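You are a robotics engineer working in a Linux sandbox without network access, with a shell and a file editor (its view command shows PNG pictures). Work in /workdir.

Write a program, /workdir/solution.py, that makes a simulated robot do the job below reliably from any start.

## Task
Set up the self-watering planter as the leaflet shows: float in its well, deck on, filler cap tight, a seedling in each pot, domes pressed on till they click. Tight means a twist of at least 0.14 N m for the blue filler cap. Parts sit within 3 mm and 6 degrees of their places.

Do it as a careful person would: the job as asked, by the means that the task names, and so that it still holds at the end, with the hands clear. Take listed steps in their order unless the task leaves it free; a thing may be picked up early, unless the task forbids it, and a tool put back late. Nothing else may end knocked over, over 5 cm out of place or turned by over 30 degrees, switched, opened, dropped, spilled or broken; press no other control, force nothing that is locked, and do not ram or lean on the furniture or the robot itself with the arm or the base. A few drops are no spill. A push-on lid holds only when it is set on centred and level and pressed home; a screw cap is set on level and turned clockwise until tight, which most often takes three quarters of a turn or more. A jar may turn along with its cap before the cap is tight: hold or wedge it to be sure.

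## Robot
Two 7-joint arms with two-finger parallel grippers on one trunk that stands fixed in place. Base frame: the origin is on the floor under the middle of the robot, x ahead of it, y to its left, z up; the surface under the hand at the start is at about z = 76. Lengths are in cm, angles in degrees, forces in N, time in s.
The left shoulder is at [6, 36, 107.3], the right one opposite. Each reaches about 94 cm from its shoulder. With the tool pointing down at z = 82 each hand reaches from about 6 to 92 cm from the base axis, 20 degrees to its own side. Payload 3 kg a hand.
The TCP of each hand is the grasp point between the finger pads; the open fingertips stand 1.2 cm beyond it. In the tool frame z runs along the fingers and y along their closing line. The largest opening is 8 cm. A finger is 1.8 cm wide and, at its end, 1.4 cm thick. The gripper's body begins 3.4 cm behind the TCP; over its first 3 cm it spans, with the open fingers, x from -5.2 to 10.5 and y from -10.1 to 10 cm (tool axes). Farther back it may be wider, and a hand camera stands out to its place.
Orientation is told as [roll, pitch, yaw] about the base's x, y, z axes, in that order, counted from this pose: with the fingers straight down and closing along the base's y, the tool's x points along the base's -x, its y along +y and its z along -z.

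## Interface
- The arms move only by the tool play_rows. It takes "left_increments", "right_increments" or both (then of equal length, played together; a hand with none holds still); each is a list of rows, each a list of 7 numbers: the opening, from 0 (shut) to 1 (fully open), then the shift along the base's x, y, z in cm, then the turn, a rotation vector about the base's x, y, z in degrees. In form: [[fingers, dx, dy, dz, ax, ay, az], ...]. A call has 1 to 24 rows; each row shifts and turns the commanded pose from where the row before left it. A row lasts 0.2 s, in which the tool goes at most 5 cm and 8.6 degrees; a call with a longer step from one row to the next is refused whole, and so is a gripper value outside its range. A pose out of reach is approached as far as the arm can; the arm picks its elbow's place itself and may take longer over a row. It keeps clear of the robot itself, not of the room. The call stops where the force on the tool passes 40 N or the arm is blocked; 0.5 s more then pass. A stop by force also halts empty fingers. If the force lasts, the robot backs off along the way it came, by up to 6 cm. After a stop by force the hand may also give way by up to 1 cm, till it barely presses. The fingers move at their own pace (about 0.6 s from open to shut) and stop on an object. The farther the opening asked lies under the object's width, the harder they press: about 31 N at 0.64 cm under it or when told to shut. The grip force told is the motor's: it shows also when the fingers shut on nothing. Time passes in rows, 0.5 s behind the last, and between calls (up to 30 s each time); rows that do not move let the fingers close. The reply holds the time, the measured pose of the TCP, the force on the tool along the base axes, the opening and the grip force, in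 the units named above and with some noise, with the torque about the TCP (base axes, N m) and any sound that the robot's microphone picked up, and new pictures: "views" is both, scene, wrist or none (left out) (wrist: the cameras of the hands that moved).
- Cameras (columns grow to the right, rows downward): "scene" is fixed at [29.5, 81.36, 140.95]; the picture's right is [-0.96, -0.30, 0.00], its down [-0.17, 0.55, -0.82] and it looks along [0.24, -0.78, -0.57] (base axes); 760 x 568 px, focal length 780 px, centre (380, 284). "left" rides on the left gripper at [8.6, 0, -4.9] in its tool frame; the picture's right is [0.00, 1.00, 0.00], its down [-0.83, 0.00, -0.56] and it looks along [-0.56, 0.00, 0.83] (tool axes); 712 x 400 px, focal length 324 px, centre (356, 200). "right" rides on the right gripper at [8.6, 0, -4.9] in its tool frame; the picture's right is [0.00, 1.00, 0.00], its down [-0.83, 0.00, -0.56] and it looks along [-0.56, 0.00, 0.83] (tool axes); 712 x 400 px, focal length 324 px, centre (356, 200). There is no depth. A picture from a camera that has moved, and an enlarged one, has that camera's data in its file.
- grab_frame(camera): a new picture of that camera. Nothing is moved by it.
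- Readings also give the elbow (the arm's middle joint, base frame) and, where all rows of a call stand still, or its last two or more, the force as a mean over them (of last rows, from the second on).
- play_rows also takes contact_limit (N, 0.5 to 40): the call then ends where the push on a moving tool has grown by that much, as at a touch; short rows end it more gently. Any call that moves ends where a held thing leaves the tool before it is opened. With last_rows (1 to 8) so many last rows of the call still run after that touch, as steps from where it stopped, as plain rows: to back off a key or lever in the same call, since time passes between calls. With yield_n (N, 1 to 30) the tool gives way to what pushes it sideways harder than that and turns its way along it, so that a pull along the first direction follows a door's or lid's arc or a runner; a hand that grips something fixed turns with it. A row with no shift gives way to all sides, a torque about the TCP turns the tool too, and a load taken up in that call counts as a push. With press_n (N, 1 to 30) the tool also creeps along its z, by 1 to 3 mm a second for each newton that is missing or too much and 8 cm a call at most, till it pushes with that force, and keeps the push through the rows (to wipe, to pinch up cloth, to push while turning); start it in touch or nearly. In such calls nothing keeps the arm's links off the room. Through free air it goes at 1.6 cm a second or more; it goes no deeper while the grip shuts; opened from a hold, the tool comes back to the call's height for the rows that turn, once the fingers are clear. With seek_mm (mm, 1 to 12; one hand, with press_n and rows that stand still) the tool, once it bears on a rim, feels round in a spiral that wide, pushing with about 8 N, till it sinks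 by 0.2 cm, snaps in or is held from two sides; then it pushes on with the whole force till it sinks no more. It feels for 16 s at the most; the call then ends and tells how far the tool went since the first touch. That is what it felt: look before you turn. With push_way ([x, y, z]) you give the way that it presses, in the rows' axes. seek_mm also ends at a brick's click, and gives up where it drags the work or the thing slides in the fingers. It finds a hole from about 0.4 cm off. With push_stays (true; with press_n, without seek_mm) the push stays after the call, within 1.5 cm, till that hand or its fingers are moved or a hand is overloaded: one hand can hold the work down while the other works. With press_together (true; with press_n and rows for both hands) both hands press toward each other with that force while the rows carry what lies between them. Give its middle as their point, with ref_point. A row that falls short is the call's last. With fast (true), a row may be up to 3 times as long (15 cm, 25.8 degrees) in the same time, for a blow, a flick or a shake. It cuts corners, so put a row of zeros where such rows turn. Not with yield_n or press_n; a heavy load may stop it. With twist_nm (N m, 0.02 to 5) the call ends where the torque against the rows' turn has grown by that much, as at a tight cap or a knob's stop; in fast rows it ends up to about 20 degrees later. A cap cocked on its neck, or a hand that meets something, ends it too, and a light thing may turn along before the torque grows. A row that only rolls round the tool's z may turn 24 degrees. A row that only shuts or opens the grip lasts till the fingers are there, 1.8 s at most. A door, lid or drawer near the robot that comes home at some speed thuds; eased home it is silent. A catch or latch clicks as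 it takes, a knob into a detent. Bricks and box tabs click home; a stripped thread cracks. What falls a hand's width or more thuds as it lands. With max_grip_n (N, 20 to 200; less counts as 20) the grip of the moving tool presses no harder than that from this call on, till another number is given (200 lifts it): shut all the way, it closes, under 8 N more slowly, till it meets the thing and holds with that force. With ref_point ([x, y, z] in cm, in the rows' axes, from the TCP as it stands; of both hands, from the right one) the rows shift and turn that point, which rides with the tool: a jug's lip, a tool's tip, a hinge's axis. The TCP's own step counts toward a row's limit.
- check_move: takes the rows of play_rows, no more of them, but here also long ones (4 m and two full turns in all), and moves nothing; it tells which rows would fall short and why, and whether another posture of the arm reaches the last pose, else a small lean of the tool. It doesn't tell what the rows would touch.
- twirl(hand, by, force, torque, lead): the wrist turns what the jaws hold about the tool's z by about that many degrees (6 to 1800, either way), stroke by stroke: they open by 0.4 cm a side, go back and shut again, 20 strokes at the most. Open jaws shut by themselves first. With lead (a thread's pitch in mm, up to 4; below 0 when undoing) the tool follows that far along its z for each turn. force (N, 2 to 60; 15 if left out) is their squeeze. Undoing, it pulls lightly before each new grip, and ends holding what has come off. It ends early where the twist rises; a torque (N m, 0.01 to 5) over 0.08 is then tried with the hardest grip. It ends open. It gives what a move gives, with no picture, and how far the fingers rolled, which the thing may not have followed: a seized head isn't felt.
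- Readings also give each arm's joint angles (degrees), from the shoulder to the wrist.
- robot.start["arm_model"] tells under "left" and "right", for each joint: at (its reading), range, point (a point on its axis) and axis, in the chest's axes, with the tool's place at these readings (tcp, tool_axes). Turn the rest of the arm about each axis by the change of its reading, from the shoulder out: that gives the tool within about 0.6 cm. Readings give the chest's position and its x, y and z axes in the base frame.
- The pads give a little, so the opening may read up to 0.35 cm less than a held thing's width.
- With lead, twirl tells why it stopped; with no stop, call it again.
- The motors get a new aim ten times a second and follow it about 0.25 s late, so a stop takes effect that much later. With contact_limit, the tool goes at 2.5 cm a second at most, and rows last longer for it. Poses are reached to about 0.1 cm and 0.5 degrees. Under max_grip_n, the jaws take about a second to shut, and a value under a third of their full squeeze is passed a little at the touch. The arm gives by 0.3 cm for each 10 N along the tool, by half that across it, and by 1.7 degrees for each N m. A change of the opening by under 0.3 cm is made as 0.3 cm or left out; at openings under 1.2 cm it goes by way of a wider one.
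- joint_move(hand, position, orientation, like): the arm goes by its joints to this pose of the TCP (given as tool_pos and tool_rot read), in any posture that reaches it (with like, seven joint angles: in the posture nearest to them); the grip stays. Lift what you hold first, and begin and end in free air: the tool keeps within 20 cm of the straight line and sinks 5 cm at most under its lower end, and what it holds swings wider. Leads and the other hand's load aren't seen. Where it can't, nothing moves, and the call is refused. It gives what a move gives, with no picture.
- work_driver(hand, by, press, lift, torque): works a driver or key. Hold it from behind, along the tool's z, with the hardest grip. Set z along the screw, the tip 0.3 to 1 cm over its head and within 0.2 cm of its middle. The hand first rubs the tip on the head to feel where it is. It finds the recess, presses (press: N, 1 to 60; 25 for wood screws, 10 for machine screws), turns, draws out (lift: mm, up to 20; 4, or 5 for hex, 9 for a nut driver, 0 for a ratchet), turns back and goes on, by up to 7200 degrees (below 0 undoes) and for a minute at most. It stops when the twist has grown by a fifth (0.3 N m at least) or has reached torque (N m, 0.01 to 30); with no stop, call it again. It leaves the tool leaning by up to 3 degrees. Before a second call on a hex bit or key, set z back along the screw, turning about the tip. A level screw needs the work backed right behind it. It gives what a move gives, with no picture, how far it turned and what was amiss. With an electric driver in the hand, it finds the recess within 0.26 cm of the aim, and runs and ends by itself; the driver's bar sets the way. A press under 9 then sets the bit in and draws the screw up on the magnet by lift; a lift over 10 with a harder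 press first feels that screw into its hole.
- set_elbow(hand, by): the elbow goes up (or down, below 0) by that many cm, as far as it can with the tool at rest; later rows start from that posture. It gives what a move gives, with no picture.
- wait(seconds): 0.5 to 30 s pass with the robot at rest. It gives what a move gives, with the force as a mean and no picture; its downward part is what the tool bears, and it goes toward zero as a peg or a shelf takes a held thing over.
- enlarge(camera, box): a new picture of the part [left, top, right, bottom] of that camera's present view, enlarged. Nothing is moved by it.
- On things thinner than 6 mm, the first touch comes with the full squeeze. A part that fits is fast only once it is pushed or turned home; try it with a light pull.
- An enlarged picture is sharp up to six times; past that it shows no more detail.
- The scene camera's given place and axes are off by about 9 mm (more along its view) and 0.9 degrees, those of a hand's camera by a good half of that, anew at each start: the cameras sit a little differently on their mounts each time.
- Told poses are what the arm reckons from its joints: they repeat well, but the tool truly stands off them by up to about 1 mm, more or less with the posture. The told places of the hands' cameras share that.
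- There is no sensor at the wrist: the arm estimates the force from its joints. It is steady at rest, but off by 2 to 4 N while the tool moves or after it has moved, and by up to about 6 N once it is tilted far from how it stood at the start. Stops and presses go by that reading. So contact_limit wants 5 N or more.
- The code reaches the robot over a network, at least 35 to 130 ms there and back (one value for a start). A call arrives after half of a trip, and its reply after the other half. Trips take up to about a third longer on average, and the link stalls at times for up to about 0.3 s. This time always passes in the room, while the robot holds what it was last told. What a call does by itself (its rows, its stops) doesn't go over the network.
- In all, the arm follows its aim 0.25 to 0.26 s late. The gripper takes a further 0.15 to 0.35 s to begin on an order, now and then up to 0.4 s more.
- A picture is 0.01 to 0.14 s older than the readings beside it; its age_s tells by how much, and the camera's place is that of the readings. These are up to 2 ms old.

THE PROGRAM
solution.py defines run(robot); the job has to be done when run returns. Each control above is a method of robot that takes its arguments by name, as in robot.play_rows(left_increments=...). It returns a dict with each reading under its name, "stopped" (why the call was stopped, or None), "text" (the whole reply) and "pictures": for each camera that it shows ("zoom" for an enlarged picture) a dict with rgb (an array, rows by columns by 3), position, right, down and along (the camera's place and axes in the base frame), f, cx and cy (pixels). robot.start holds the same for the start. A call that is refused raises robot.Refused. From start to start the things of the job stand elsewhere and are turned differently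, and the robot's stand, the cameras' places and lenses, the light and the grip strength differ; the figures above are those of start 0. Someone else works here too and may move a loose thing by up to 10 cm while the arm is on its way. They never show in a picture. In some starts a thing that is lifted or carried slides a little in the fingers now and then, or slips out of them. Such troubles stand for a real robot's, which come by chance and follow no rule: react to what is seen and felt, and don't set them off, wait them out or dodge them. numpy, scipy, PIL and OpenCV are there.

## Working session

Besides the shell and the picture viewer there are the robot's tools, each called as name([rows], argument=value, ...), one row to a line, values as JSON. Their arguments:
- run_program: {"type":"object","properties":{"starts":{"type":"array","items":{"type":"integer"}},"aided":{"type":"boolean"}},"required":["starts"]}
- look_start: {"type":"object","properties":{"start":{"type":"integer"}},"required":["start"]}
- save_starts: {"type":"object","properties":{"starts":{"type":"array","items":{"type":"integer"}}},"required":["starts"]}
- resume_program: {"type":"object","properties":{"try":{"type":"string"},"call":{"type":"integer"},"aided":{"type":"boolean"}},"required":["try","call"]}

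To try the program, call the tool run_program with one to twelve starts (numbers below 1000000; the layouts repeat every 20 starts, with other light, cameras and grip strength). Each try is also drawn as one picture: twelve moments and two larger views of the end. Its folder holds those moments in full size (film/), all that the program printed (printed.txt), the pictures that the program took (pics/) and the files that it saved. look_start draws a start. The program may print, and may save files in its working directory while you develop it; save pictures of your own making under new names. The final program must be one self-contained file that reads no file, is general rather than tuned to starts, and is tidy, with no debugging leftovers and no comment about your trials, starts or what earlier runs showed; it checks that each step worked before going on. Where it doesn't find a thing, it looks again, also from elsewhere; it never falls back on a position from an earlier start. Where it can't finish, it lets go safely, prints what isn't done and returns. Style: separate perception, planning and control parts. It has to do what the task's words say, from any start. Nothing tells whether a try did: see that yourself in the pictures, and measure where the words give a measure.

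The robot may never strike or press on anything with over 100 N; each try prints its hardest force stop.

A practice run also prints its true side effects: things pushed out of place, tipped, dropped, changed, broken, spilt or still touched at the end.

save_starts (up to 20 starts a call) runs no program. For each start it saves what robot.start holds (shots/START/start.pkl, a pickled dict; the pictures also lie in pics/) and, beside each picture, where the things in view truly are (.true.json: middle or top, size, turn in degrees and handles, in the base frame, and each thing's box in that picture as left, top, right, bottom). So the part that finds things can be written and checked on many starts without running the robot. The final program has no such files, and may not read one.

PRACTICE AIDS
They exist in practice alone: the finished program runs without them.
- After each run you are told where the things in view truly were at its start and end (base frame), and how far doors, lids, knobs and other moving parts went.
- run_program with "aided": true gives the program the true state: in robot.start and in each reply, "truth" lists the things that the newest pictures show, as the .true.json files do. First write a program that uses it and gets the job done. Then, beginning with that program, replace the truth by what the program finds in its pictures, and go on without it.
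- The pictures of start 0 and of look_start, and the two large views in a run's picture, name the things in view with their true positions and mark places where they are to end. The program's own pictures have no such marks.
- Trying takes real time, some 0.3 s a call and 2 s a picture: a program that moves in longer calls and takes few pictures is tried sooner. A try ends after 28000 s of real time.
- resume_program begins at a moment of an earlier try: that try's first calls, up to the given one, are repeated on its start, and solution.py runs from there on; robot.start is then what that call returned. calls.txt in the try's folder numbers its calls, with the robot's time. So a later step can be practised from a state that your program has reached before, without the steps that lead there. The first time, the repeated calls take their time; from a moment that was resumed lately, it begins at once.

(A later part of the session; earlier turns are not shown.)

run_program(starts=[69,60,62,64,65,68,70,75], aided=true)

```text
start 69: the program ran to its end; ended at 847 s after 508 calls; force stops 0; side effects: none; picture: runs/031_start69/film.png
truly, at the start (base frame, cm): white planter trough middle [49.9, -4.4, 79.9], turned -140.0 degrees; cork float middle [77.9, -13.4, 78.8], turned 48.0 degrees; green planter deck middle [67.3, 0.0, 79.3], turned -90.0 degrees; small clay pot middle [54.3, 26.2, 79.1], turned -90.0 degrees; basil seedling plug middle [55.4, 20.0, 80.4], turned -40.0 degrees; small clay pot middle [61.2, 29.2, 79.1], turned 31.0 degrees; basil seedling plug middle [63.0, 20.2, 80.4], turned -6.0 degrees; small clay pot middle [68.7, 26.2, 79.1], turned -90.0 degrees; basil seedling plug middle [68.7, 19.0, 80.4], turned -90.0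 degrees; clear dome middle [52.6, -26.5, 79.4], turned -15.0 degrees; clear dome middle [76.8, -23.1, 78.3], turned -27.0 degrees; clear dome middle [66.5, -24.2, 79.4], turned -95.0 degrees; blue filler cap middle [57.0, -18.8, 77.8], turned -90.0 degrees; planter leaflet middle [81.4, 20.6, 89.3], turned -90.0 degrees; coffee pot middle [62.0, -41.3, 80.5], turned 90.0 degrees; potting work board middle [61.5, 0.0, 77.1], turned -90.0 degrees
truly, at the end (base frame, cm): white planter trough middle [55.2, -1.4, 80.0], turned -90.0 degrees; green planter deck middle [55.1, -1.4, 83.4], turned -90.0 degrees; small clay pot middle [55.1, 7.4, 81.9], turned -59.0 degrees; basil seedling plug middle [55.1, -5.4, 83.6], turned -42.0 degrees; small clay pot middle [55.1, 1.0, 81.9], turned 16.0 degrees; basil seedling plug middle [55.0, 7.3, 83.6], turned -7.0 degrees; small clay pot middle [55.1, -5.4, 81.9], turned -45.0 degrees; basil seedling plug middle [55.0, 1.0, 83.6], turned -90.0 degrees; clear dome middle [55.1, 7.4, 86.3], turned 1.0 degrees; clear dome middle [55.1, -5.4, 86.3], turned 2.0 degrees; clear dome middle [55.1, 1.0, 86.3], turned -65.0 degrees; blue filler cap middle [55.1, -11.8, 84.1], turned -29.0 degrees; lighter trigger middle [56.5, 65.6, 78.8], slid to -0.0 (shut 0.0, open 0.3); candle lighter middle [56.3, 64.1, 77.2], turned -100.0 degrees; coffee pot middle [62.0, -41.3, 80.5], turned 90.0 degrees; candle snuffer middle [62.7, 61.3, 78.2], turned -92.0 degrees
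truly, parts that move: lighter trigger slides from 0 (shut) to 3 (open) mm: -0 at the start, -0 to -0 on the way, -0 at the end; soda stand head slides from 0 (shut) to 150 (open) mm: 0 at the start, 0 to 0 on the way, 0 at the end; soda siphon stand gas button slides from 0 (shut) to 6 (open) mm: -0 at the start, -0 to -0 on the way, -0 at the end; coffee mill crank turns from 0 (shut) to 360 (open) degrees: 0 at the start, 0 to 0 on the way, 0 at the end
508 The planter is set up.
calls 508 pictures 119 sim 847 real 1231 cpu 84

start 60: the program ran to its end; ended at 804 s after 493 calls; force stops 0; side effects: none; picture: runs/031_start60/film.png
truly, at the start (base frame, cm): white planter trough middle [51.3, 5.0, 80.0], turned -90.0 degrees; cork float middle [71.0, -14.3, 78.8], turned -167.0 degrees; green planter deck middle [62.3, 5.0, 79.3], turned -90.0 degrees; small clay pot middle [48.1, 32.7, 79.1], turned -141.0 degrees; basil seedling plug middle [48.1, 22.5, 80.4], turned -80.0 degrees; small clay pot middle [55.4, 33.2, 79.1], turned -166.0 degrees; basil seedling plug middle [56.5, 24.0, 80.4], turned -90.0 degrees; small clay pot middle [63.7, 31.2, 79.1], turned -90.0 degrees; basil seedling plug middle [62.3, 25.2, 80.4], turned 123.0 degrees; clear dome middle [49.3, -21.2, 79.4], turned -90.0 degrees; clear dome middle [63.6, -13.0, 79.4], turned 180.0 degrees; clear dome middle [56.2, -14.0, 79.4], turned 150.0 degrees; blue filler cap middle [70.7, -23.1, 76.7], turned -70.0 degrees; soda stand head middle [83.0, -3.0, 114.5], slid to 0.0 (shut 0.0, open 15.0); coffee pot middle [57.0, -36.3, 80.5], turned 90.0 degrees; soda siphon stand gas button middle [83.0, -3.0, 117.0], slid to -0.0 (shut 0.0, open 0.6)
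truly, at the end (base frame, cm): white planter trough middle [51.4, 5.0, 80.0], turned -90.0 degrees; green planter deck middle [51.4, 4.9, 83.4], turned -90.0 degrees; small clay pot middle [51.4, 13.7, 81.9], turned -125.0 degrees; basil seedling plug middle [51.4, 0.9, 83.6], turned -87.0 degrees; small clay pot middle [51.3, 7.3, 81.9], turned 178.0 degrees; basil seedling plug middle [51.3, 7.3, 83.6], turned -105.0 degrees; small clay pot middle [51.4, 0.9, 81.9], turned -60.0 degrees; basil seedling plug middle [51.4, 13.7, 83.6], turned 122.0 degrees; clear dome middle [51.3, 7.3, 86.3], turned -135.0 degrees; clear dome middle [51.4, 13.7, 86.3], turned -180.0 degrees; clear dome middle [51.4, 0.9, 86.3], turned 135.0 degrees; blue filler cap middle [51.3, -5.5, 84.1], turned -70.0 degrees; lighter trigger middle [51.5, 70.6, 78.8], slid to -0.0 (shut 0.0, open 0.3); music box lid middle [56.8, -73.0, 84.0], turned to -0.0 degrees (shut 0.0, open 100.0); coffee pot middle [57.0, -36.3, 80.5], turned 90.0 degrees; candle snuffer middle [57.7, 66.3, 78.2], turned -92.0 degrees
truly, parts that move: soda stand head slides from 0 (shut) to 150 (open) mm: 0 at the start, 0 to 0 on the way, 0 at the end; soda siphon stand gas button slides from 0 (shut) to 6 (open) mm: -0 at the start, -0 to -0 on the way, -0 at the end; lighter trigger slides from 0 (shut) to 3 (open) mm: -0 at the start, -0 to -0 on the way, -0 at the end; coffee mill crank turns from 0 (shut) to 360 (open) degrees: 0 at the start, 0 to 0 on the way, 0 at the end; music box lid turns from 0 (shut) to 100 (open) degrees: -0 at the start, -0 to -0 on the way, -0 at the end
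493 The planter is set up.
calls 493 pictures 114 sim 804 real 1158 cpu 81

start 62: the program ran to its end; ended at 927 s after 547 calls; force stops 0; side effects: none; picture: runs/031_start62/film.png
truly, at the start (base frame, cm): white planter trough middle [66.3, 0.0, 80.0], turned -90.0 degrees; cork float middle [72.1, -26.2, 79.9], turned 17.0 degrees; green planter deck middle [77.3, 0.0, 79.3], turned -90.0 degrees; small clay pot middle [58.3, 29.3, 78.0], turned -90.0 degrees; basil seedling plug middle [63.3, 21.3, 80.4], turned -100.0 degrees; small clay pot middle [69.0, 32.7, 78.0], turned -34.0 degrees; basil seedling plug middle [71.8, 17.7, 80.4], turned 101.0 degrees; small clay pot middle [78.7, 26.2, 79.1], turned -90.0 degrees; basil seedling plug middle [78.7, 19.0, 80.4], turned -90.0 degrees; clear dome middle [61.9, -24.2, 79.4], turned 2.0 degrees; clear dome middle [84.2, -19.2, 78.3], turned -140.0 degrees; clear dome middle [87.2, -7.7, 78.3], turned 97.0 degrees; blue filler cap middle [69.1, -17.0, 77.8], turned 162.0 degrees; coffee pot middle [72.0, -41.3, 80.5], turned 90.0 degrees; planter leaflet middle [91.4, 20.6, 89.3], turned -90.0 degrees; potting work board middle [71.5, 0.0, 77.1], turned -90.0 degrees
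truly, at the end (base frame, cm): white planter trough middle [66.5, 0.0, 80.0], turned -90.0 degrees; green planter deck middle [66.5, 0.0, 83.4], turned -90.0 degrees; small clay pot middle [66.5, -4.1, 81.9], turned 135.0 degrees; basil seedling plug middle [66.4, 2.4, 83.6], turned -115.0 degrees; small clay pot middle [66.4, 2.3, 81.9], turned 76.0 degrees; basil seedling plug middle [66.5, -4.2, 83.6], turned 87.0 degrees; small clay pot middle [66.4, 8.7, 81.9], turned -90.0 degrees; basil seedling plug middle [66.4, 8.8, 83.6], turned -90.0 degrees; clear dome middle [66.4, 8.7, 86.3], turned 16.0 degrees; clear dome middle [66.4, 2.3, 86.3], turned -95.0 degrees; clear dome middle [66.5, -4.1, 86.3], turned -156.0 degrees; blue filler cap middle [66.5, -10.4, 84.1], turned -116.0 degrees; lighter trigger middle [66.5, 65.6, 78.8], slid to -0.0 (shut 0.0, open 0.3)
truly, parts that move: lighter trigger slides from 0 (shut) to 3 (open) mm: -0 at the start, -0 to -0 on the way, -0 at the end; soda stand head slides from 0 (shut) to 150 (open) mm: 0 at the start, 0 to 0 on the way, 0 at the end; coffee mill crank turns from 0 (shut) to 360 (open) degrees: 0 at the start, 0 to 0 on the way, 0 at the end
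547 The planter is set up.
calls 547 pictures 124 sim 927 real 1215 cpu 75

start 64: the program ran to its end; ended at 1164 s after 688 calls; force stops 0; side effects: none; picture: runs/031_start64/film.png
truly, at the start (base frame, cm): white planter trough middle [52.4, 0.7, 80.0], turned 90.0 degrees; cork float middle [62.6, -29.9, 79.9], turned -48.0 degrees; green planter deck middle [67.3, 0.0, 79.3], turned -90.0 degrees; small clay pot middle [51.7, 33.7, 78.0], turned -156.0 degrees; basil seedling plug middle [45.7, 23.5, 77.6], turned 68.0 degrees; small clay pot middle [58.7, 34.3, 78.0], turned -4.0 degrees; basil seedling plug middle [63.3, 16.6, 80.4], turned 178.0 degrees; small clay pot middle [68.7, 26.2, 79.1], turned -90.0 degrees; basil seedling plug middle [61.5, 24.9, 80.4], turned -11.0 degrees; clear dome middle [49.6, -27.3, 79.0], turned 34.0 degrees; clear dome middle [76.0, -30.5, 78.3], turned -135.0 degrees; clear dome middle [75.8, -12.6, 78.3], turned 56.0 degrees; blue filler cap middle [72.1, -20.1, 77.6], turned 126.0 degrees; planter leaflet middle [81.4, 20.6, 89.3], turned -90.0 degrees; coffee pot middle [62.0, -41.3, 80.5], turned 90.0 degrees; potting work board middle [61.5, 0.0, 77.1], turned -90.0 degrees
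truly, at the end (base frame, cm): white planter trough middle [55.4, 0.8, 80.0], turned 90.0 degrees; green planter deck middle [55.4, 0.8, 83.4], turned 90.0 degrees; small clay pot middle [55.4, -1.6, 81.9], turned 117.0 degrees; basil seedling plug middle [55.5, -1.6, 83.6], turned 135.0 degrees; small clay pot middle [55.4, 4.8, 81.9], turned 42.0 degrees; basil seedling plug middle [55.5, -8.0, 83.6], turned 179.0 degrees; small clay pot middle [55.5, -8.0, 81.9], turned -90.0 degrees; basil seedling plug middle [55.4, 4.7, 83.6], turned 21.0 degrees; clear dome middle [55.5, -8.0, 86.3], turned 33.0 degrees; clear dome middle [55.4, 4.8, 86.3], turned 117.0 degrees; clear dome middle [55.4, -1.6, 86.3], turned 11.0 degrees; blue filler cap middle [55.5, 11.2, 84.1], turned -78.0 degrees; lighter trigger middle [56.5, 65.6, 78.8], slid to -0.0 (shut 0.0, open 0.3); candle lighter middle [56.3, 64.1, 77.2], turned -100.0 degrees; coffee pot middle [62.0, -41.3, 80.5], turned 90.0 degrees; candle snuffer middle [62.7, 61.3, 78.2], turned -92.0 degrees
truly, parts that move: lighter trigger slides from 0 (shut) to 3 (open) mm: -0 at the start, -0 to -0 on the way, -0 at the end; soda siphon stand gas button slides from 0 (shut) to 6 (open) mm: -0 at the start, -0 to -0 on the way, -0 at the end; soda stand head slides from 0 (shut) to 150 (open) mm: 0 at the start, 0 to 0 on the way, 0 at the end; coffee mill crank turns from 0 (shut) to 360 (open) degrees: 0 at the start, 0 to 0 on the way, 0 at the end
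418 To put seedling 2 in: the seedling slipped out of the fingers.
688 The planter is set up.
calls 688 pictures 150 sim 1164 real 1416 cpu 101

start 65: the program ran to its end; ended at 432 s after 257 calls; force stops 0; side effects: none; picture: runs/031_start65/film.png
truly, at the start (base frame, cm): white planter trough middle [61.3, 10.0, 80.0], turned -90.0 degrees; cork float middle [80.6, -6.2, 78.8], turned 119.0 degrees; green planter deck middle [72.3, 10.0, 79.3], turned -90.0 degrees; small clay pot middle [52.7, 31.7, 78.0], turned -82.0 degrees; basil seedling plug middle [60.4, 26.6, 80.4], turned -96.0 degrees; small clay pot middle [66.5, 36.2, 79.1], turned -90.0 degrees; basil seedling plug middle [66.9, 30.6, 80.4], turned 11.0 degrees; small clay pot middle [73.7, 36.2, 79.1], turned -90.0 degrees; basil seedling plug middle [73.7, 29.0, 80.4], turned -90.0 degrees; clear dome middle [54.7, -20.6, 78.9], turned -110.0 degrees; clear dome middle [67.0, -12.1, 79.4], turned -10.0 degrees; clear dome middle [73.4, -6.8, 79.4], turned -85.0 degrees; blue filler cap middle [78.5, 2.0, 76.7], turned 92.0 degrees; coffee pot middle [67.0, -31.3, 80.5], turned 90.0 degrees; potting work board middle [66.5, 10.0, 77.1], turned -90.0 degrees; planter leaflet middle [86.4, 30.6, 89.3], turned -90.0 degrees
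truly, at the end (base frame, cm): white planter trough middle [57.4, 8.4, 80.0], turned -118.0 degrees; cork float middle [52.4, -0.7, 80.8], turned -170.0 degrees; green planter deck middle [57.0, 8.6, 81.7], turned -118.0 degrees; small clay pot middle [52.7, 31.7, 78.0], turned -82.0 degrees; basil seedling plug middle [60.4, 26.6, 80.4], turned -96.0 degrees; small clay pot middle [66.5, 36.2, 79.1], turned -90.0 degrees; basil seedling plug middle [66.9, 30.6, 80.4], turned 11.0 degrees; small clay pot middle [73.7, 36.2, 79.1], turned -90.0 degrees; basil seedling plug middle [73.7, 29.0, 80.4], turned -90.0 degrees; clear dome middle [54.8, -20.7, 78.9], turned -110.0 degrees; clear dome middle [67.0, -12.1, 79.4], turned -10.0 degrees; clear dome middle [73.4, -6.8, 79.4], turned -85.0 degrees; blue filler cap middle [51.6, 0.3, 83.3], turned 174.0 degrees; potting work board middle [66.5, 10.0, 77.1], turned -90.0 degrees; coffee pot middle [67.0, -31.3, 80.5], turned 90.0 degrees; soda bottle middle [92.0, -11.0, 85.7], turned 90.0 degrees
truly, parts that move: soda stand head slides from 0 (shut) to 150 (open) mm: 0 at the start, 0 to 0 on the way, 0 at the end; soda siphon stand gas button slides from 0 (shut) to 6 (open) mm: -0 at the start, -0 to -0 on the way, -0 at the end; music box lid turns from 0 (shut) to 100 (open) degrees: -0 at the start, -0 to -0 on the way, -0 at the end; coffee mill crank turns from 0 (shut) to 360 (open) degrees: 0 at the start, 0 to 0 on the way, 0 at the end; lighter trigger slides from 0 (shut) to 3 (open) mm: -0 at the start, -0 to -0 on the way, -0 at the end
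186 To screw the filler cap tight: the filler cap does not sit as it should.
222 To screw the filler cap tight: the filler cap is no longer as it was seen.
238 To screw the filler cap tight: the filler cap is no longer as it was seen.
251 To screw the filler cap tight: the filler cap lies otherwise than planned for.
257 To screw the filler cap tight: the filler cap had to be pushed into the open.
dev abort
calls 257 pictures 76 sim 432 real 520 cpu 99

start 68: the program ran to its end; ended at 819 s after 492 calls; force stops 0; side effects: none; picture: runs/031_start68/film.png
truly, at the start (base frame, cm): white planter trough middle [61.3, 10.0, 80.0], turned -90.0 degrees; cork float middle [81.1, -8.5, 78.8], turned 33.0 degrees; green planter deck middle [72.3, 10.0, 79.3], turned -90.0 degrees; small clay pot middle [54.8, 40.7, 78.0], turned 60.0 degrees; basil seedling plug middle [58.6, 26.7, 80.4], turned 96.0 degrees; small clay pot middle [63.0, 37.8, 79.1], turned 115.0 degrees; basil seedling plug middle [66.5, 29.0, 80.4], turned -90.0 degrees; small clay pot middle [73.7, 36.2, 79.1], turned -90.0 degrees; basil seedling plug middle [73.7, 29.0, 80.4], turned -90.0 degrees; clear dome middle [59.3, -16.2, 79.4], turned -90.0 degrees; clear dome middle [66.5, -16.2, 79.4], turned -90.0 degrees; clear dome middle [81.4, -14.9, 78.3], turned -58.0 degrees; blue filler cap middle [68.9, -6.5, 77.8], turned 54.0 degrees; potting work board middle [66.5, 10.0, 77.1], turned -90.0 degrees; planter leaflet middle [86.4, 30.6, 89.3], turned -90.0 degrees
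truly, at the end (base frame, cm): white planter trough middle [61.3, 10.0, 80.0], turned -90.0 degrees; green planter deck middle [61.3, 10.1, 83.4], turned -91.0 degrees; small clay pot middle [61.4, 18.9, 81.9], turned 60.0 degrees; basil seedling plug middle [61.1, 6.1, 83.6], turned 111.0 degrees; small clay pot middle [61.3, 12.5, 81.9], turned 131.0 degrees; basil seedling plug middle [61.2, 12.5, 83.6], turned -105.0 degrees; small clay pot middle [61.2, 6.1, 81.9], turned -136.0 degrees; basil seedling plug middle [61.4, 18.9, 83.6], turned -90.0 degrees; clear dome middle [61.4, 18.9, 86.3], turned -91.0 degrees; clear dome middle [61.3, 12.5, 86.3], turned 1.0 degrees; clear dome middle [61.2, 6.1, 86.3], turned -14.0 degrees; blue filler cap middle [61.2, -0.3, 84.1], turned 114.0 degrees; music box lid middle [66.8, -68.0, 84.0], turned to -0.0 degrees (shut 0.0, open 100.0); lighter trigger middle [61.6, 75.5, 78.8], slid to -0.0 (shut 0.0, open 0.3)
truly, parts that move: lighter trigger slides from 0 (shut) to 3 (open) mm: -0 at the start, -0 to -0 on the way, -0 at the end; music box lid turns from 0 (shut) to 100 (open) degrees: -0 at the start, -0 to -0 on the way, -0 at the end; soda siphon stand gas button slides from 0 (shut) to 6 (open) mm: -0 at the start, -0 to -0 on the way, -0 at the end; soda stand head slides from 0 (shut) to 150 (open) mm: 0 at the start, 0 to 0 on the way, 0 at the end; coffee mill crank turns from 0 (shut) to 360 (open) degrees: 0 at the start, 0 to 0 on the way, 0 at the end
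492 The planter is set up.
calls 492 pictures 114 sim 819 real 1140 cpu 69

start 70: the program ran to its end; ended at 873 s after 539 calls; force stops 0; side effects: none; picture: runs/031_start70/film.png
truly, at the start (base frame, cm): white planter trough middle [66.3, -10.0, 80.0], turned -90.0 degrees; cork float middle [74.1, -39.5, 79.9], turned 2.0 degrees; green planter deck middle [77.3, -10.0, 79.3], turned -90.0 degrees; small clay pot middle [62.7, 18.4, 79.1], turned -127.0 degrees; basil seedling plug middle [62.8, 11.8, 80.4], turned -93.0 degrees; small clay pot middle [71.5, 16.2, 79.1], turned -90.0 degrees; basil seedling plug middle [73.4, 8.5, 80.4], turned -50.0 degrees; small clay pot middle [77.7, 19.1, 79.1], turned 12.0 degrees; basil seedling plug middle [78.7, 9.0, 80.4], turned -90.0 degrees; clear dome middle [65.3, -34.7, 79.4], turned 92.0 degrees; clear dome middle [86.9, -25.2, 78.3], turned -81.0 degrees; clear dome middle [74.2, -32.9, 79.4], turned 159.0 degrees; blue filler cap middle [67.0, -28.8, 77.8], turned -90.0 degrees; planter leaflet middle [91.4, 10.6, 89.3], turned -90.0 degrees; candle snuffer middle [72.7, 51.3, 78.2], turned -92.0 degrees; coffee pot middle [72.0, -51.3, 80.5], turned 90.0 degrees
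truly, at the end (base frame, cm): white planter trough middle [66.3, -10.0, 80.0], turned -90.0 degrees; green planter deck middle [66.3, -9.9, 83.4], turned -90.0 degrees; small clay pot middle [66.3, -7.5, 81.9], turned -114.0 degrees; basil seedling plug middle [66.2, -7.5, 83.6], turned -78.0 degrees; small clay pot middle [66.4, -1.1, 81.9], turned -76.0 degrees; basil seedling plug middle [66.4, -1.1, 83.6], turned -49.0 degrees; small clay pot middle [66.2, -14.0, 81.9], turned -50.0 degrees; basil seedling plug middle [66.1, -14.1, 83.6], turned -90.0 degrees; clear dome middle [66.4, -1.1, 86.3], turned 115.0 degrees; clear dome middle [66.2, -14.0, 86.3], turned -35.0 degrees; clear dome middle [66.3, -7.5, 86.3], turned -156.0 degrees; blue filler cap middle [66.2, -20.3, 84.1], turned -179.0 degrees; lighter trigger middle [66.6, 55.5, 78.8], slid to -0.0 (shut 0.0, open 0.3); candle lighter middle [66.3, 54.1, 77.2], turned -100.0 degrees
truly, parts that move: lighter trigger slides from 0 (shut) to 3 (open) mm: -0 at the start, -0 to -0 on the way, -0 at the end; soda stand head slides from 0 (shut) to 150 (open) mm: 0 at the start, 0 to 0 on the way, 0 at the end; coffee mill crank turns from 0 (shut) to 360 (open) degrees: 0 at the start, 0 to 0 on the way, 0 at the end
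253 To put pot 2 in: the pot slipped out of the fingers.
414 To press dome 1 on: the dome slipped out of the fingers.
539 The planter is set up.
calls 539 pictures 126 sim 873 real 1215 cpu 82

start 75: the program ran to its end; ended at 891 s after 544 calls; force stops 0; side effects: none; picture: runs/031_start75/film.png
truly, at the start (base frame, cm): white planter trough middle [61.3, -10.0, 80.0], turned -90.0 degrees; cork float middle [81.6, -29.2, 78.8], turned 88.0 degrees; green planter deck middle [72.3, -10.0, 79.3], turned -90.0 degrees; small clay pot middle [56.9, 17.2, 79.1], turned 51.0 degrees; basil seedling plug middle [51.4, 5.9, 77.6], turned -89.0 degrees; small clay pot middle [66.5, 16.2, 79.1], turned -90.0 degrees; basil seedling plug middle [66.5, 9.0, 80.4], turned -90.0 degrees; small clay pot middle [73.7, 16.2, 79.1], turned -90.0 degrees; basil seedling plug middle [73.7, 9.0, 80.4], turned -90.0 degrees; clear dome middle [49.4, -30.6, 78.3], turned 16.0 degrees; clear dome middle [64.1, -37.6, 79.4], turned -52.0 degrees; clear dome middle [78.9, -34.5, 78.3], turned -98.0 degrees; blue filler cap middle [80.3, -23.5, 76.7], turned -154.0 degrees; potting work board middle [66.5, -10.0, 77.1], turned -90.0 degrees; planter leaflet middle [86.4, 10.6, 89.3], turned -90.0 degrees
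truly, at the end (base frame, cm): white planter trough middle [61.4, -10.1, 80.0], turned -91.0 degrees; green planter deck middle [61.4, -10.1, 83.4], turned -91.0 degrees; small clay pot middle [61.5, -1.3, 81.9], turned 51.0 degrees; basil seedling plug middle [61.2, -14.1, 83.6], turned -41.0 degrees; small clay pot middle [61.4, -7.8, 81.9], turned -88.0 degrees; basil seedling plug middle [61.4, -7.9, 83.6], turned -104.0 degrees; small clay pot middle [61.3, -14.1, 81.9], turned -131.0 degrees; basil seedling plug middle [61.5, -1.2, 83.6], turned -84.0 degrees; clear dome middle [61.3, -14.1, 86.3], turned 63.0 degrees; clear dome middle [61.4, -7.8, 86.3], turned 54.0 degrees; clear dome middle [61.5, -1.3, 86.3], turned -97.0 degrees; blue filler cap middle [61.2, -20.5, 84.1], turned 176.0 degrees; lighter trigger middle [61.6, 55.5, 78.8], slid to -0.0 (shut 0.0, open 0.3); candle lighter middle [61.3, 54.1, 77.2], turned -100.0 degrees; coffee pot middle [67.0, -51.3, 80.5], turned 90.0 degrees
truly, parts that move: lighter trigger slides from 0 (shut) to 3 (open) mm: -0 at the start, -0 to -0 on the way, -0 at the end; soda siphon stand gas button slides from 0 (shut) to 6 (open) mm: -0 at the start, -0 to -0 on the way, -0 at the end; soda stand head slides from 0 (shut) to 150 (open) mm: 0 at the start, 0 to 0 on the way, 0 at the end; coffee mill crank turns from 0 (shut) to 360 (open) degrees: 0 at the start, 0 to 0 on the way, 0 at the end
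544 The planter is set up.
calls 544 pictures 124 sim 891 real 1164 cpu 83
```

```bash
cd /workdir && cat runs/031_start65/trace.txt | cut -c1-260 | sed -n 1,200p
```

```text
    0 0 == find the parts
  114 102   large [('work board', [66.7, 10.0, 76.5], 0.68, -90, 1), ('deck', [72.3, 10.0, 79.4], 0.66, -90, 0), ('trough', [61.3, 10.0, 80.0], 0.78, -90, 0), ('leaflet', [86.5, 30.6, 89.8], 0.73, -90, 0)]
  114 102   parts pot [([73.7, 36.2, 79.1], 0.85, 0), ([66.5, 36.2, 79.1], 0.84, 0), ([52.7, 31.7, 78.0], 0.82, 79)] doubt 0
  114 102   parts seedling [([73.7, 29.0, 80.4], 0.81, 0), ([66.9, 30.6, 80.4], 0.76, 0), ([60.4, 26.6, 80.4], 0.73, 0)] doubt 0
  114 102   parts filler cap [([78.6, 2.0, 76.8], 0.85, 0)] doubt 0
  114 102   parts float [([80.7, -6.2, 78.8], 0.68, 0)] doubt 0
  114 102   parts dome [([54.8, -20.6, 78.9], 0.81, 16), ([73.5, -6.8, 79.5], 0.8, 0), ([67.1, -12.1, 79.5], 0.8, 0)] doubt 0
  114 102 == stand the trough firmly
  114 102 == put the float in its well
  114 102 take right float w0.8 cost 7.6 [80.6 -6.2 81.5] y-30 l[-10. -17.] -> [61.4 -0.4 77.9] tilt 0>0
  147 106   refit float 1 s0.66 m0.61 n9 [80.67 -6.24 78.82] t0  err[ 0.07 -0.04  0.02] tilt 0.0/0
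  152 109   refit float 1 s0.71 m0.66 n8 [80.63 -6.21 78.81] t0  err[ 0.03 -0.01  0.01] tilt 0.0/0
  152 109   refit float 2 s0.73 m0.68 n1 [80.65 -6.23 78.81] t0  err[ 0.05 -0.03  0.01] tilt 0.0/0
  171 120   held float m0.63 slid [-0.   -0.02 -0.  ] [ 0.02 -0.   -0.01]  err[ 0.06 -0.03 -0.01] tilt 0.1/0
  171 121   planter ['0.75']  err[-0.01 -0.06  0.05] tilt 0.1/0 yaw0.2
  171 121   base trough ['0.78'] [61.29  9.94 80.05]  err[-0.01 -0.06  0.05] tilt 0.1/0 yaw0.2
  180 125   lowered left -0.06 off [-0.08 -0.01 -0.06] F [0.9 1.1 0. ] op 0.72 dq 39
  183 128   planter ['0.73']  err[ 0.   -0.07  0.05] tilt 0.1/0 yaw0.1
  183 128   seen_in float True [(0.57, 0.5, [-0.01, -0.02, -0.03], 0.2), (0.55, 0.48, [-0.27, 0.12, -0.29], 0.3)]
  183 128 == put the deck on
  183 128 take left deck w2.2 cost 6.6 [72.3  9.2 79.7] y0 l[ 0. -0.] -> [61.3  9.9 82.4] tilt 0>0
  194 131   unwound right [-10. -40. -19. 152. -13.  67. -20.]
  198 135   refit deck 1 s0.81 m0.84 n2 [72.29 10.   79.4 ] t0  err[-0.01  0.    0.1 ] tilt 0.2/0 yaw0.1
  203 138   refit deck 1 s0.81 m0.87 n1 [72.27  9.98 79.39] t0  err[-0.03 -0.02  0.09] tilt 0.2/0 yaw0.2
  203 138   refit deck 2 s0.85 m0.88 n1 [72.28  9.99 79.4 ] t0  err[-0.02 -0.01  0.1 ] tilt 0.2/0 yaw0.1
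  215 148   held deck m0.83 slid [-0.   -0.04  0.01] [-0.03  0.01 -0.04]  err[-0.08 -0.    0.1 ] tilt 0.2/0 yaw0.2
  215 149   planter ['0.85']  err[-0.02 -0.01  0.05] tilt 0.1/0 yaw0.1
  215 149   base trough ['0.85'] [61.29  9.98 80.05]  err[-0.01 -0.02  0.05] tilt 0.1/0 yaw0.1
  223 153   lowered left 0.00 off [-0.02 -0.06  0.  ] F [-0.4 -0.4 -0.8] op 2.08 dq 0
  226 156   seen_in deck True [(0.8, 0.83, [0.04, -0.01, 0.01], 0.1), (0.8, 0.84, [0.06, -0.01, 0.02], 0.3)]
  226 156 == screw the filler cap tight
  226 156 take left filler cap w3.3 cost 7.5 [78.5  2.  77.8] y-165 l[  5. -19.] -> [61.3 -0.4 84. ] tilt 0>0
  235 161   refit filler cap 1 s0.76 m0.72 n2 [78.5   2.07 76.84] t0  err[0.   0.07 0.14] tilt 0.0/0
  239 164   refit filler cap 1 s0.79 m0.76 n1 [78.52  2.05 76.88] t0  err[0.02 0.05 0.18] tilt 0.0/0
  239 164   refit filler cap 2 s0.84 m0.81 n1 [78.52  2.07 76.88] t0  err[0.02 0.07 0.18] tilt 0.0/0
  258 175   held filler cap m0.62 slid [ 0.   -0.02  0.01] [-0.01  0.02 -0.  ]  err[-0.07 -0.02  0.13] tilt 0.3/0
  258 176   planter ['0.82', '0.82']  err[-0.01 -0.03  0.04] tilt 0.1/0 yaw0.1
  258 176   base deck ['0.70'] [61.23  9.96 83.5 ]  err[-0.07 -0.04  0.1 ] tilt 0.1/0 yaw0.0
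  266 180    play_rows {'contact_limit': 6.0} stopped in row 11 (left hand): the force on the tool changed by as much as was asked [61.43, -0.54, 86.16] [-1.1, 0.7, -1.3]
  273 183   lowered left 0.23 off [ 0.06 -0.01  0.23] F [-0.9  3.1  4.7] op 3.16 dq 1
  277 186   planter ['0.53', '0.60', '0.41', '0.57', '0.41', '0.43', '0.60', '0.47', '0.45', '0.60', '0.47']  err[-0.01 -0.04  0.05] tilt 0.1/0 yaw-0.2
  277 186   seen_in filler cap False [(0.2, 0.29, [-0.0, 0.06, 0.03], 0.1), (0.21, 0.31, [0.12, -0.0, 0.31], 7.8)]
  277 186 !! To screw the filler cap tight: the filler cap does not sit as it should.
  295 197   planter ['0.53', '0.40', '0.53', '0.53', '0.43', '0.53', '0.53', '0.41', '0.48', '0.48']  err[-0.   -0.03  0.07] tilt 0.1/0 yaw-0.2
  295 197   seen_in filler cap False [(0.21, 0.22, [0.02, -0.07, -0.68], 0.1), (0.22, 0.24, [0.02, -0.29, -0.85], 7.5)]
  295 197   parts filler cap [] doubt 2
  309 206   planter ['0.55', '0.55', '0.51', '0.55', '0.53', '0.51', '0.55', '0.53', '0.45', '0.50', '0.48']  err[ 0.   -0.01  0.08] tilt 0.0/0 yaw-0.3
  309 206   seen_in filler cap False [(0.14, 0.14, [-0.03, 0.02, -0.63], 0.1), (0.23, 0.23, [0.32, -0.36, -0.23], 1.9)]
  309 206   parts filler cap [] doubt 4
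  321 215   seen_in filler cap False [(0.14, 0.17, [-0.03, -0.02, -0.62], 0.1), (0.15, 0.18, [-0.03, 0.19, -0.72], 5.4)]
  321 215   parts filler cap [([59.8, 2.3, 83.5], 0.53, 7)] doubt 0
  321 215 take left filler cap w3.3 cost 4.9 [59.8  2.2 84.4] y-78 l[-3. -4.] -> [61.2 -0.4 84. ] tilt 7>0
  330 218   unwound right [-10. -40. -20. 152. -14.  67. -20.]
  334 222 !! To screw the filler cap tight: the filler cap is no longer as it was seen.
  344 231   planter ['0.55', '0.40', '0.52', '0.49', '0.44', '0.55', '0.54', '0.38', '0.52', '0.49']  err[-0.01  0.02  0.05] tilt 0.0/0 yaw-0.2
  344 231   seen_in filler cap False [(0.16, 0.21, [-0.08, 0.0, -0.62], 0.2), (0.17, 0.23, [-0.06, 0.1, -0.67], 7.7)]
  344 231   parts filler cap [([59.8, 2.3, 83.3], 0.54, 176)] doubt 2
  344 231 take left filler cap w3.3 cost 7.5 [59.7  2.3 84.3] y-90 l[-1. -4.] -> [48.8 14.  77.6] tilt 176>176
  362 235   refit filler cap 1 s0.67 m0.62 n8 [59.97  2.28 83.26] t173  err[0.07 0.08 0.16] tilt 172.8/72
  367 238 !! To screw the filler cap tight: the filler cap is no longer as it was seen.
  377 247   planter ['0.55', '0.39', '0.48', '0.49', '0.41', '0.55', '0.53', '0.39', '0.53', '0.51']  err[0.01 0.02 0.05] tilt 0.0/0 yaw-0.2
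  377 247   seen_in filler cap False [(0.15, 0.2, [-0.11, 0.02, -0.63], 0.2), (0.15, 0.21, [0.08, 0.04, -0.82], 3.9)]
  377 247   parts filler cap [([59.8, 2.3, 83.3], 0.55, 172)] doubt 1
  377 247 take left filler cap w3.3 cost 7.2 [59.7  2.3 84.5] y-27 l[4. 1.] -> [48.6 14.  77.7] tilt 172>172
  396 251   refit filler cap 1 s0.66 m0.60 n1 [59.69  2.34 83.48] t164  err[-0.21  0.14  0.38] tilt 164.4/72
  396 251 !! To screw the filler cap tight: the filler cap lies otherwise than planned for.
  396 251 take shove left filler cap cost -20.5 [63.6  3.8 84.5] y-45 l[0. 0.] [-14.    -5.38   0.  ]
  429 256    play_rows {'contact_limit': 8} stopped in row 5 (left hand): the force on the tool changed by as much as was asked [53.65, 0.17, 84.92] [0.2, -1.4, 0.0]
  432 257 !! To screw the filler cap tight: the filler cap had to be pushed into the open.
  432 257 Traceback (most recent call last):
  File "solution.py", line 2281, in attempt
    action()
    ~~~~~~^^
  File "solution.py", line 2349, in screw_cap
    cap, seat = self.fit(CAP), self.world.seats(CAP)[0]
                ~~~~~~~~^^^^^
  File "solution.py", line 2328, in fit
    arm = self.take_for(seat)
  File "solution.py", line 2310, in take_for
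    self.handler.shove(detour)
    ~~~~~~~~~~~~~~~~~~^^^^^^^^
  File "solution.py", line 2455, in new
    f(*a, **k); return old(*a, **k)
                       ~~~^^^^^^^^^
  File "solution.py", line 2231, in shove
    raise Lost(thing, f"the {thing.name} had to be pushed into the open")
<run_path>.Lost: the filler cap had to be pushed into the open

During handling of the above exception, another exception occurred:

Traceback (most recent call last):
  File "solution.py", line 2484, in run
    try: _run(Spy(robot))
         ~~~~^^^^^^^^^^^^
  File "solution.py", line 2408, in run
    Job(robot).run()
    ~~~~~~~~~~~~~~^^
  File "solution.py", line 2267, in run
    while steps and self.attempt(*steps[0]):
                    ~~~~~~~~~~~~^^^^^^^^^^^
  File "solution.py", line 2455, in new
    f(*a, **k); return old(*a, **k)
                       ~~~^^^^^^^^^
  File "solution.py", line 2284, in attempt
    print(f"To {name}: {trouble}.")
    ~~~~~^^^^^^^^^^^^^^^^^^^^^^^^^^
  File "solution.py", line 2424, in print
    if _T[k] > 4 or _T['t'] > 2400: raise RuntimeError('dev abort')
                                    ^^^^^^^^^^^^^^^^^^^^^^^^^^^^^^^
RuntimeError: dev abort
```

View /workdir/runs/031_start65/film.png

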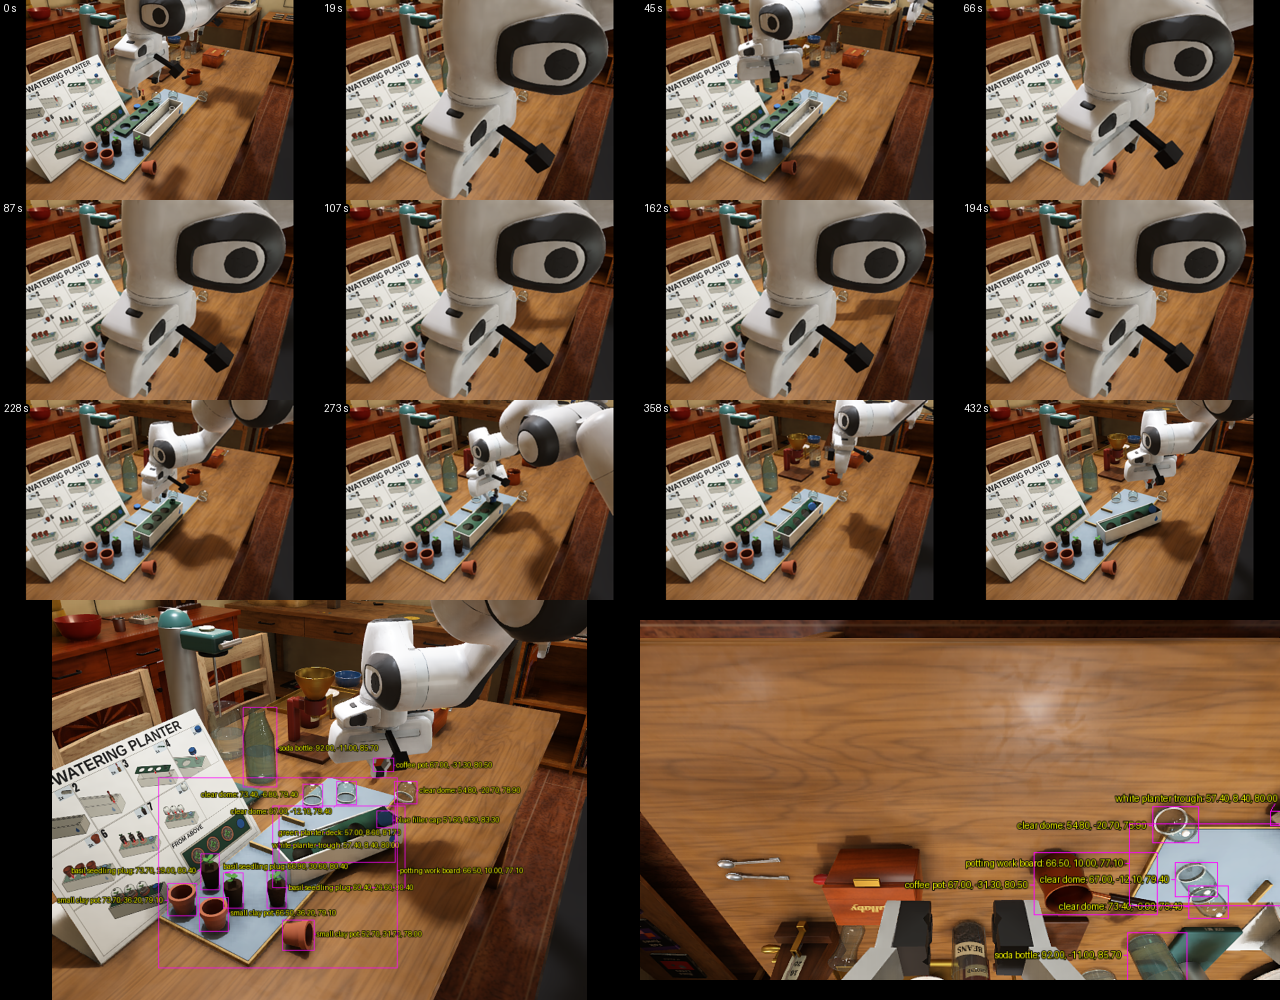

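```bash
cd /workdir && cat dev/pic.py dev/tr.py; python dev/pic.py 031_start65 156 175 176 186; python dev/tr.py 031_start65 176 187 left "green planter deck" "blue filler cap" "white planter trough"
```

```text
"pic.py RUN calls... : shows the logged pictures"
import sys,pickle,cv2,numpy as np
s,log=pickle.load(open(f'/workdir/runs/{sys.argv[1]}/log.pkl','rb'))
ims=[]
for n in map(int,sys.argv[2:]):
    while not (isinstance(log[n-1][2],dict) and log[n-1][2]['pictures']): n+=1
    p=next(iter(log[n-1][2]['pictures'].values()));im=cv2.imdecode(p['rgb'],-1)[...,:3].copy();im=cv2.resize(im,(712,400));cv2.putText(im,str(n),(4,18),0,.6,(255,255,0),2);ims.append(im);print(n,{k:v for k,v in p.items() if k!='rgb'})
ims+=[0*ims[0]]*(len(ims)%2 if len(ims)>1 else 0)
cv2.imwrite('/workdir/v/a.png',np.vstack([np.hstack(ims[i:i+2]) for i in range(0,len(ims),2)])[...,::-1])
import pickle,sys,numpy as np
run,a,b,h=sys.argv[1],int(sys.argv[2]),int(sys.argv[3]),sys.argv[4]
names=sys.argv[5:]
start,log=pickle.load(open(f'/workdir/runs/{run}/log.pkl','rb'))
truth=None
for i,(n,k,r) in enumerate(log,1):
    if isinstance(r,str): continue
    if r.get('truth'): truth=r['truth']
    if a<=i<=b and h+'_tool_pos' in r:
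        p=np.array(r[h+'_tool_pos']);s=''
        for nm in names:
            c=[t for t in truth if nm in t['name']]
            if c:
                d=min(c,key=lambda t:np.linalg.norm(np.array(t['centre'])-p)); s+=f" |{nm} {d['centre']} t{d['tilt']}"
        print(i,n[:5],p,r[h+'_tool_rot'],r[h+'_opening'],r[h+'_contact_force'],s)
156 {'position': array([52.75,  9.08, 95.73]), 'right': array([0.0015, 1.    , 0.0011]), 'down': array([ 0.8265, -0.002 ,  0.563 ]), 'along': array([ 0.563 ,  0.    , -0.8265]), 'f': 323.6, 'cx': 356.0, 'cy': 200.0, 'age_s': 0.135}
175 {'position': array([55.27,  1.02, 98.75]), 'right': array([0.2505, 0.968 , 0.0097]), 'down': array([ 0.9374, -0.2451,  0.2474]), 'along': array([ 0.2419, -0.0529, -0.9688]), 'f': 639.5, 'cx': 396.4, 'cy': 4.8, 'age_s': 0.117}
176 {'position': array([55.27,  1.02, 98.74]), 'right': array([0.2504, 0.9681, 0.0096]), 'down': array([ 0.9374, -0.245 ,  0.2475]), 'along': array([ 0.2419, -0.0529, -0.9688]), 'f': 323.6, 'cx': 356.0, 'cy': 200.0, 'age_s': 0.11}
186 {'position': array([57.37,  0.21, 99.8 ]), 'right': array([0.2489, 0.9684, 0.0154]), 'down': array([ 0.9359, -0.2446,  0.2536]), 'along': array([ 0.2494, -0.0488, -0.9672]), 'f': 323.6, 'cx': 356.0, 'cy': 200.0, 'age_s': 0.112}
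177 play_ [61.37 -0.42 86.77] [0.5, 19.4, -14.4] 3.2 [0.2, -0.5, -0.8]  |green planter deck [61.3, 10.0, 83.4] t0 |blue filler cap [61.4, -0.4, 85.6] t0 |white planter trough [61.3, 10.0, 80.0] t0
178 play_ [61.29 -0.48 86.79] [0.5, 19.4, -14.4] 3.2 [0.4, -0.2, -0.8]  |green planter deck [61.3, 10.0, 83.4] t0 |blue filler cap [61.3, -0.5, 85.7] t0 |white planter trough [61.3, 10.0, 80.0] t0
179 play_ [61.3  -0.49 86.79] [0.5, 20.1, -14.4] 3.2 [-0.3, 0.0, -1.1]  |green planter deck [61.3, 10.0, 83.4] t0 |blue filler cap [61.3, -0.5, 85.7] t0 |white planter trough [61.3, 10.0, 80.0] t0
180 play_ [61.43 -0.54 86.16] [0.5, 19.3, -14.4] 3.16 [-1.1, 0.7, -1.3]  |green planter deck [61.3, 10.0, 83.4] t0 |blue filler cap [61.4, -0.5, 85.1] t10 |white planter trough [61.3, 10.0, 80.0] t0
181 wait [61.36 -0.51 86.19] [0.5, 19.2, -14.4] 3.16 [-0.5, 0.4, -1.6]  |green planter deck [61.2, 10.0, 83.4] t0 |blue filler cap [61.3, -0.5, 85.1] t10 |white planter trough [61.3, 10.0, 80.0] t0
182 play_ [61.35 -0.42 86.49] [0.5, 19.9, -14.4] 3.16 [0.6, 0.4, -1.2]  |green planter deck [61.2, 10.1, 83.5] t1 |blue filler cap [61.3, -0.4, 85.4] t11 |white planter trough [61.3, 10.0, 80.0] t0
183 play_ [61.39 -0.48 85.95] [0.9, 19.4, -14.2] 3.16 [-0.9, 3.1, 4.7]  |green planter deck [61.2, 10.0, 83.4] t0 |blue filler cap [61.3, -0.4, 84.9] t10 |white planter trough [61.2, 10.0, 80.0] t0
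184 play_ [61.37 -0.47 85.94] [0.9, 19.6, -14.2] 4.24 [-0.2, 1.2, -2.0]  |green planter deck [60.7, 10.0, 81.7] t36 |blue filler cap [59.9, 2.2, 83.1] t72 |white planter trough [61.2, 10.0, 80.0] t0
185 play_ [63.57 -1.2  92.27] [0.9, 19.6, -14.2] 4.24 [0.5, -0.6, -2.0]  |green planter deck [60.7, 10.0, 81.7] t36 |blue filler cap [59.9, 2.2, 83.1] t72 |white planter trough [61.2, 10.0, 80.0] t0
```

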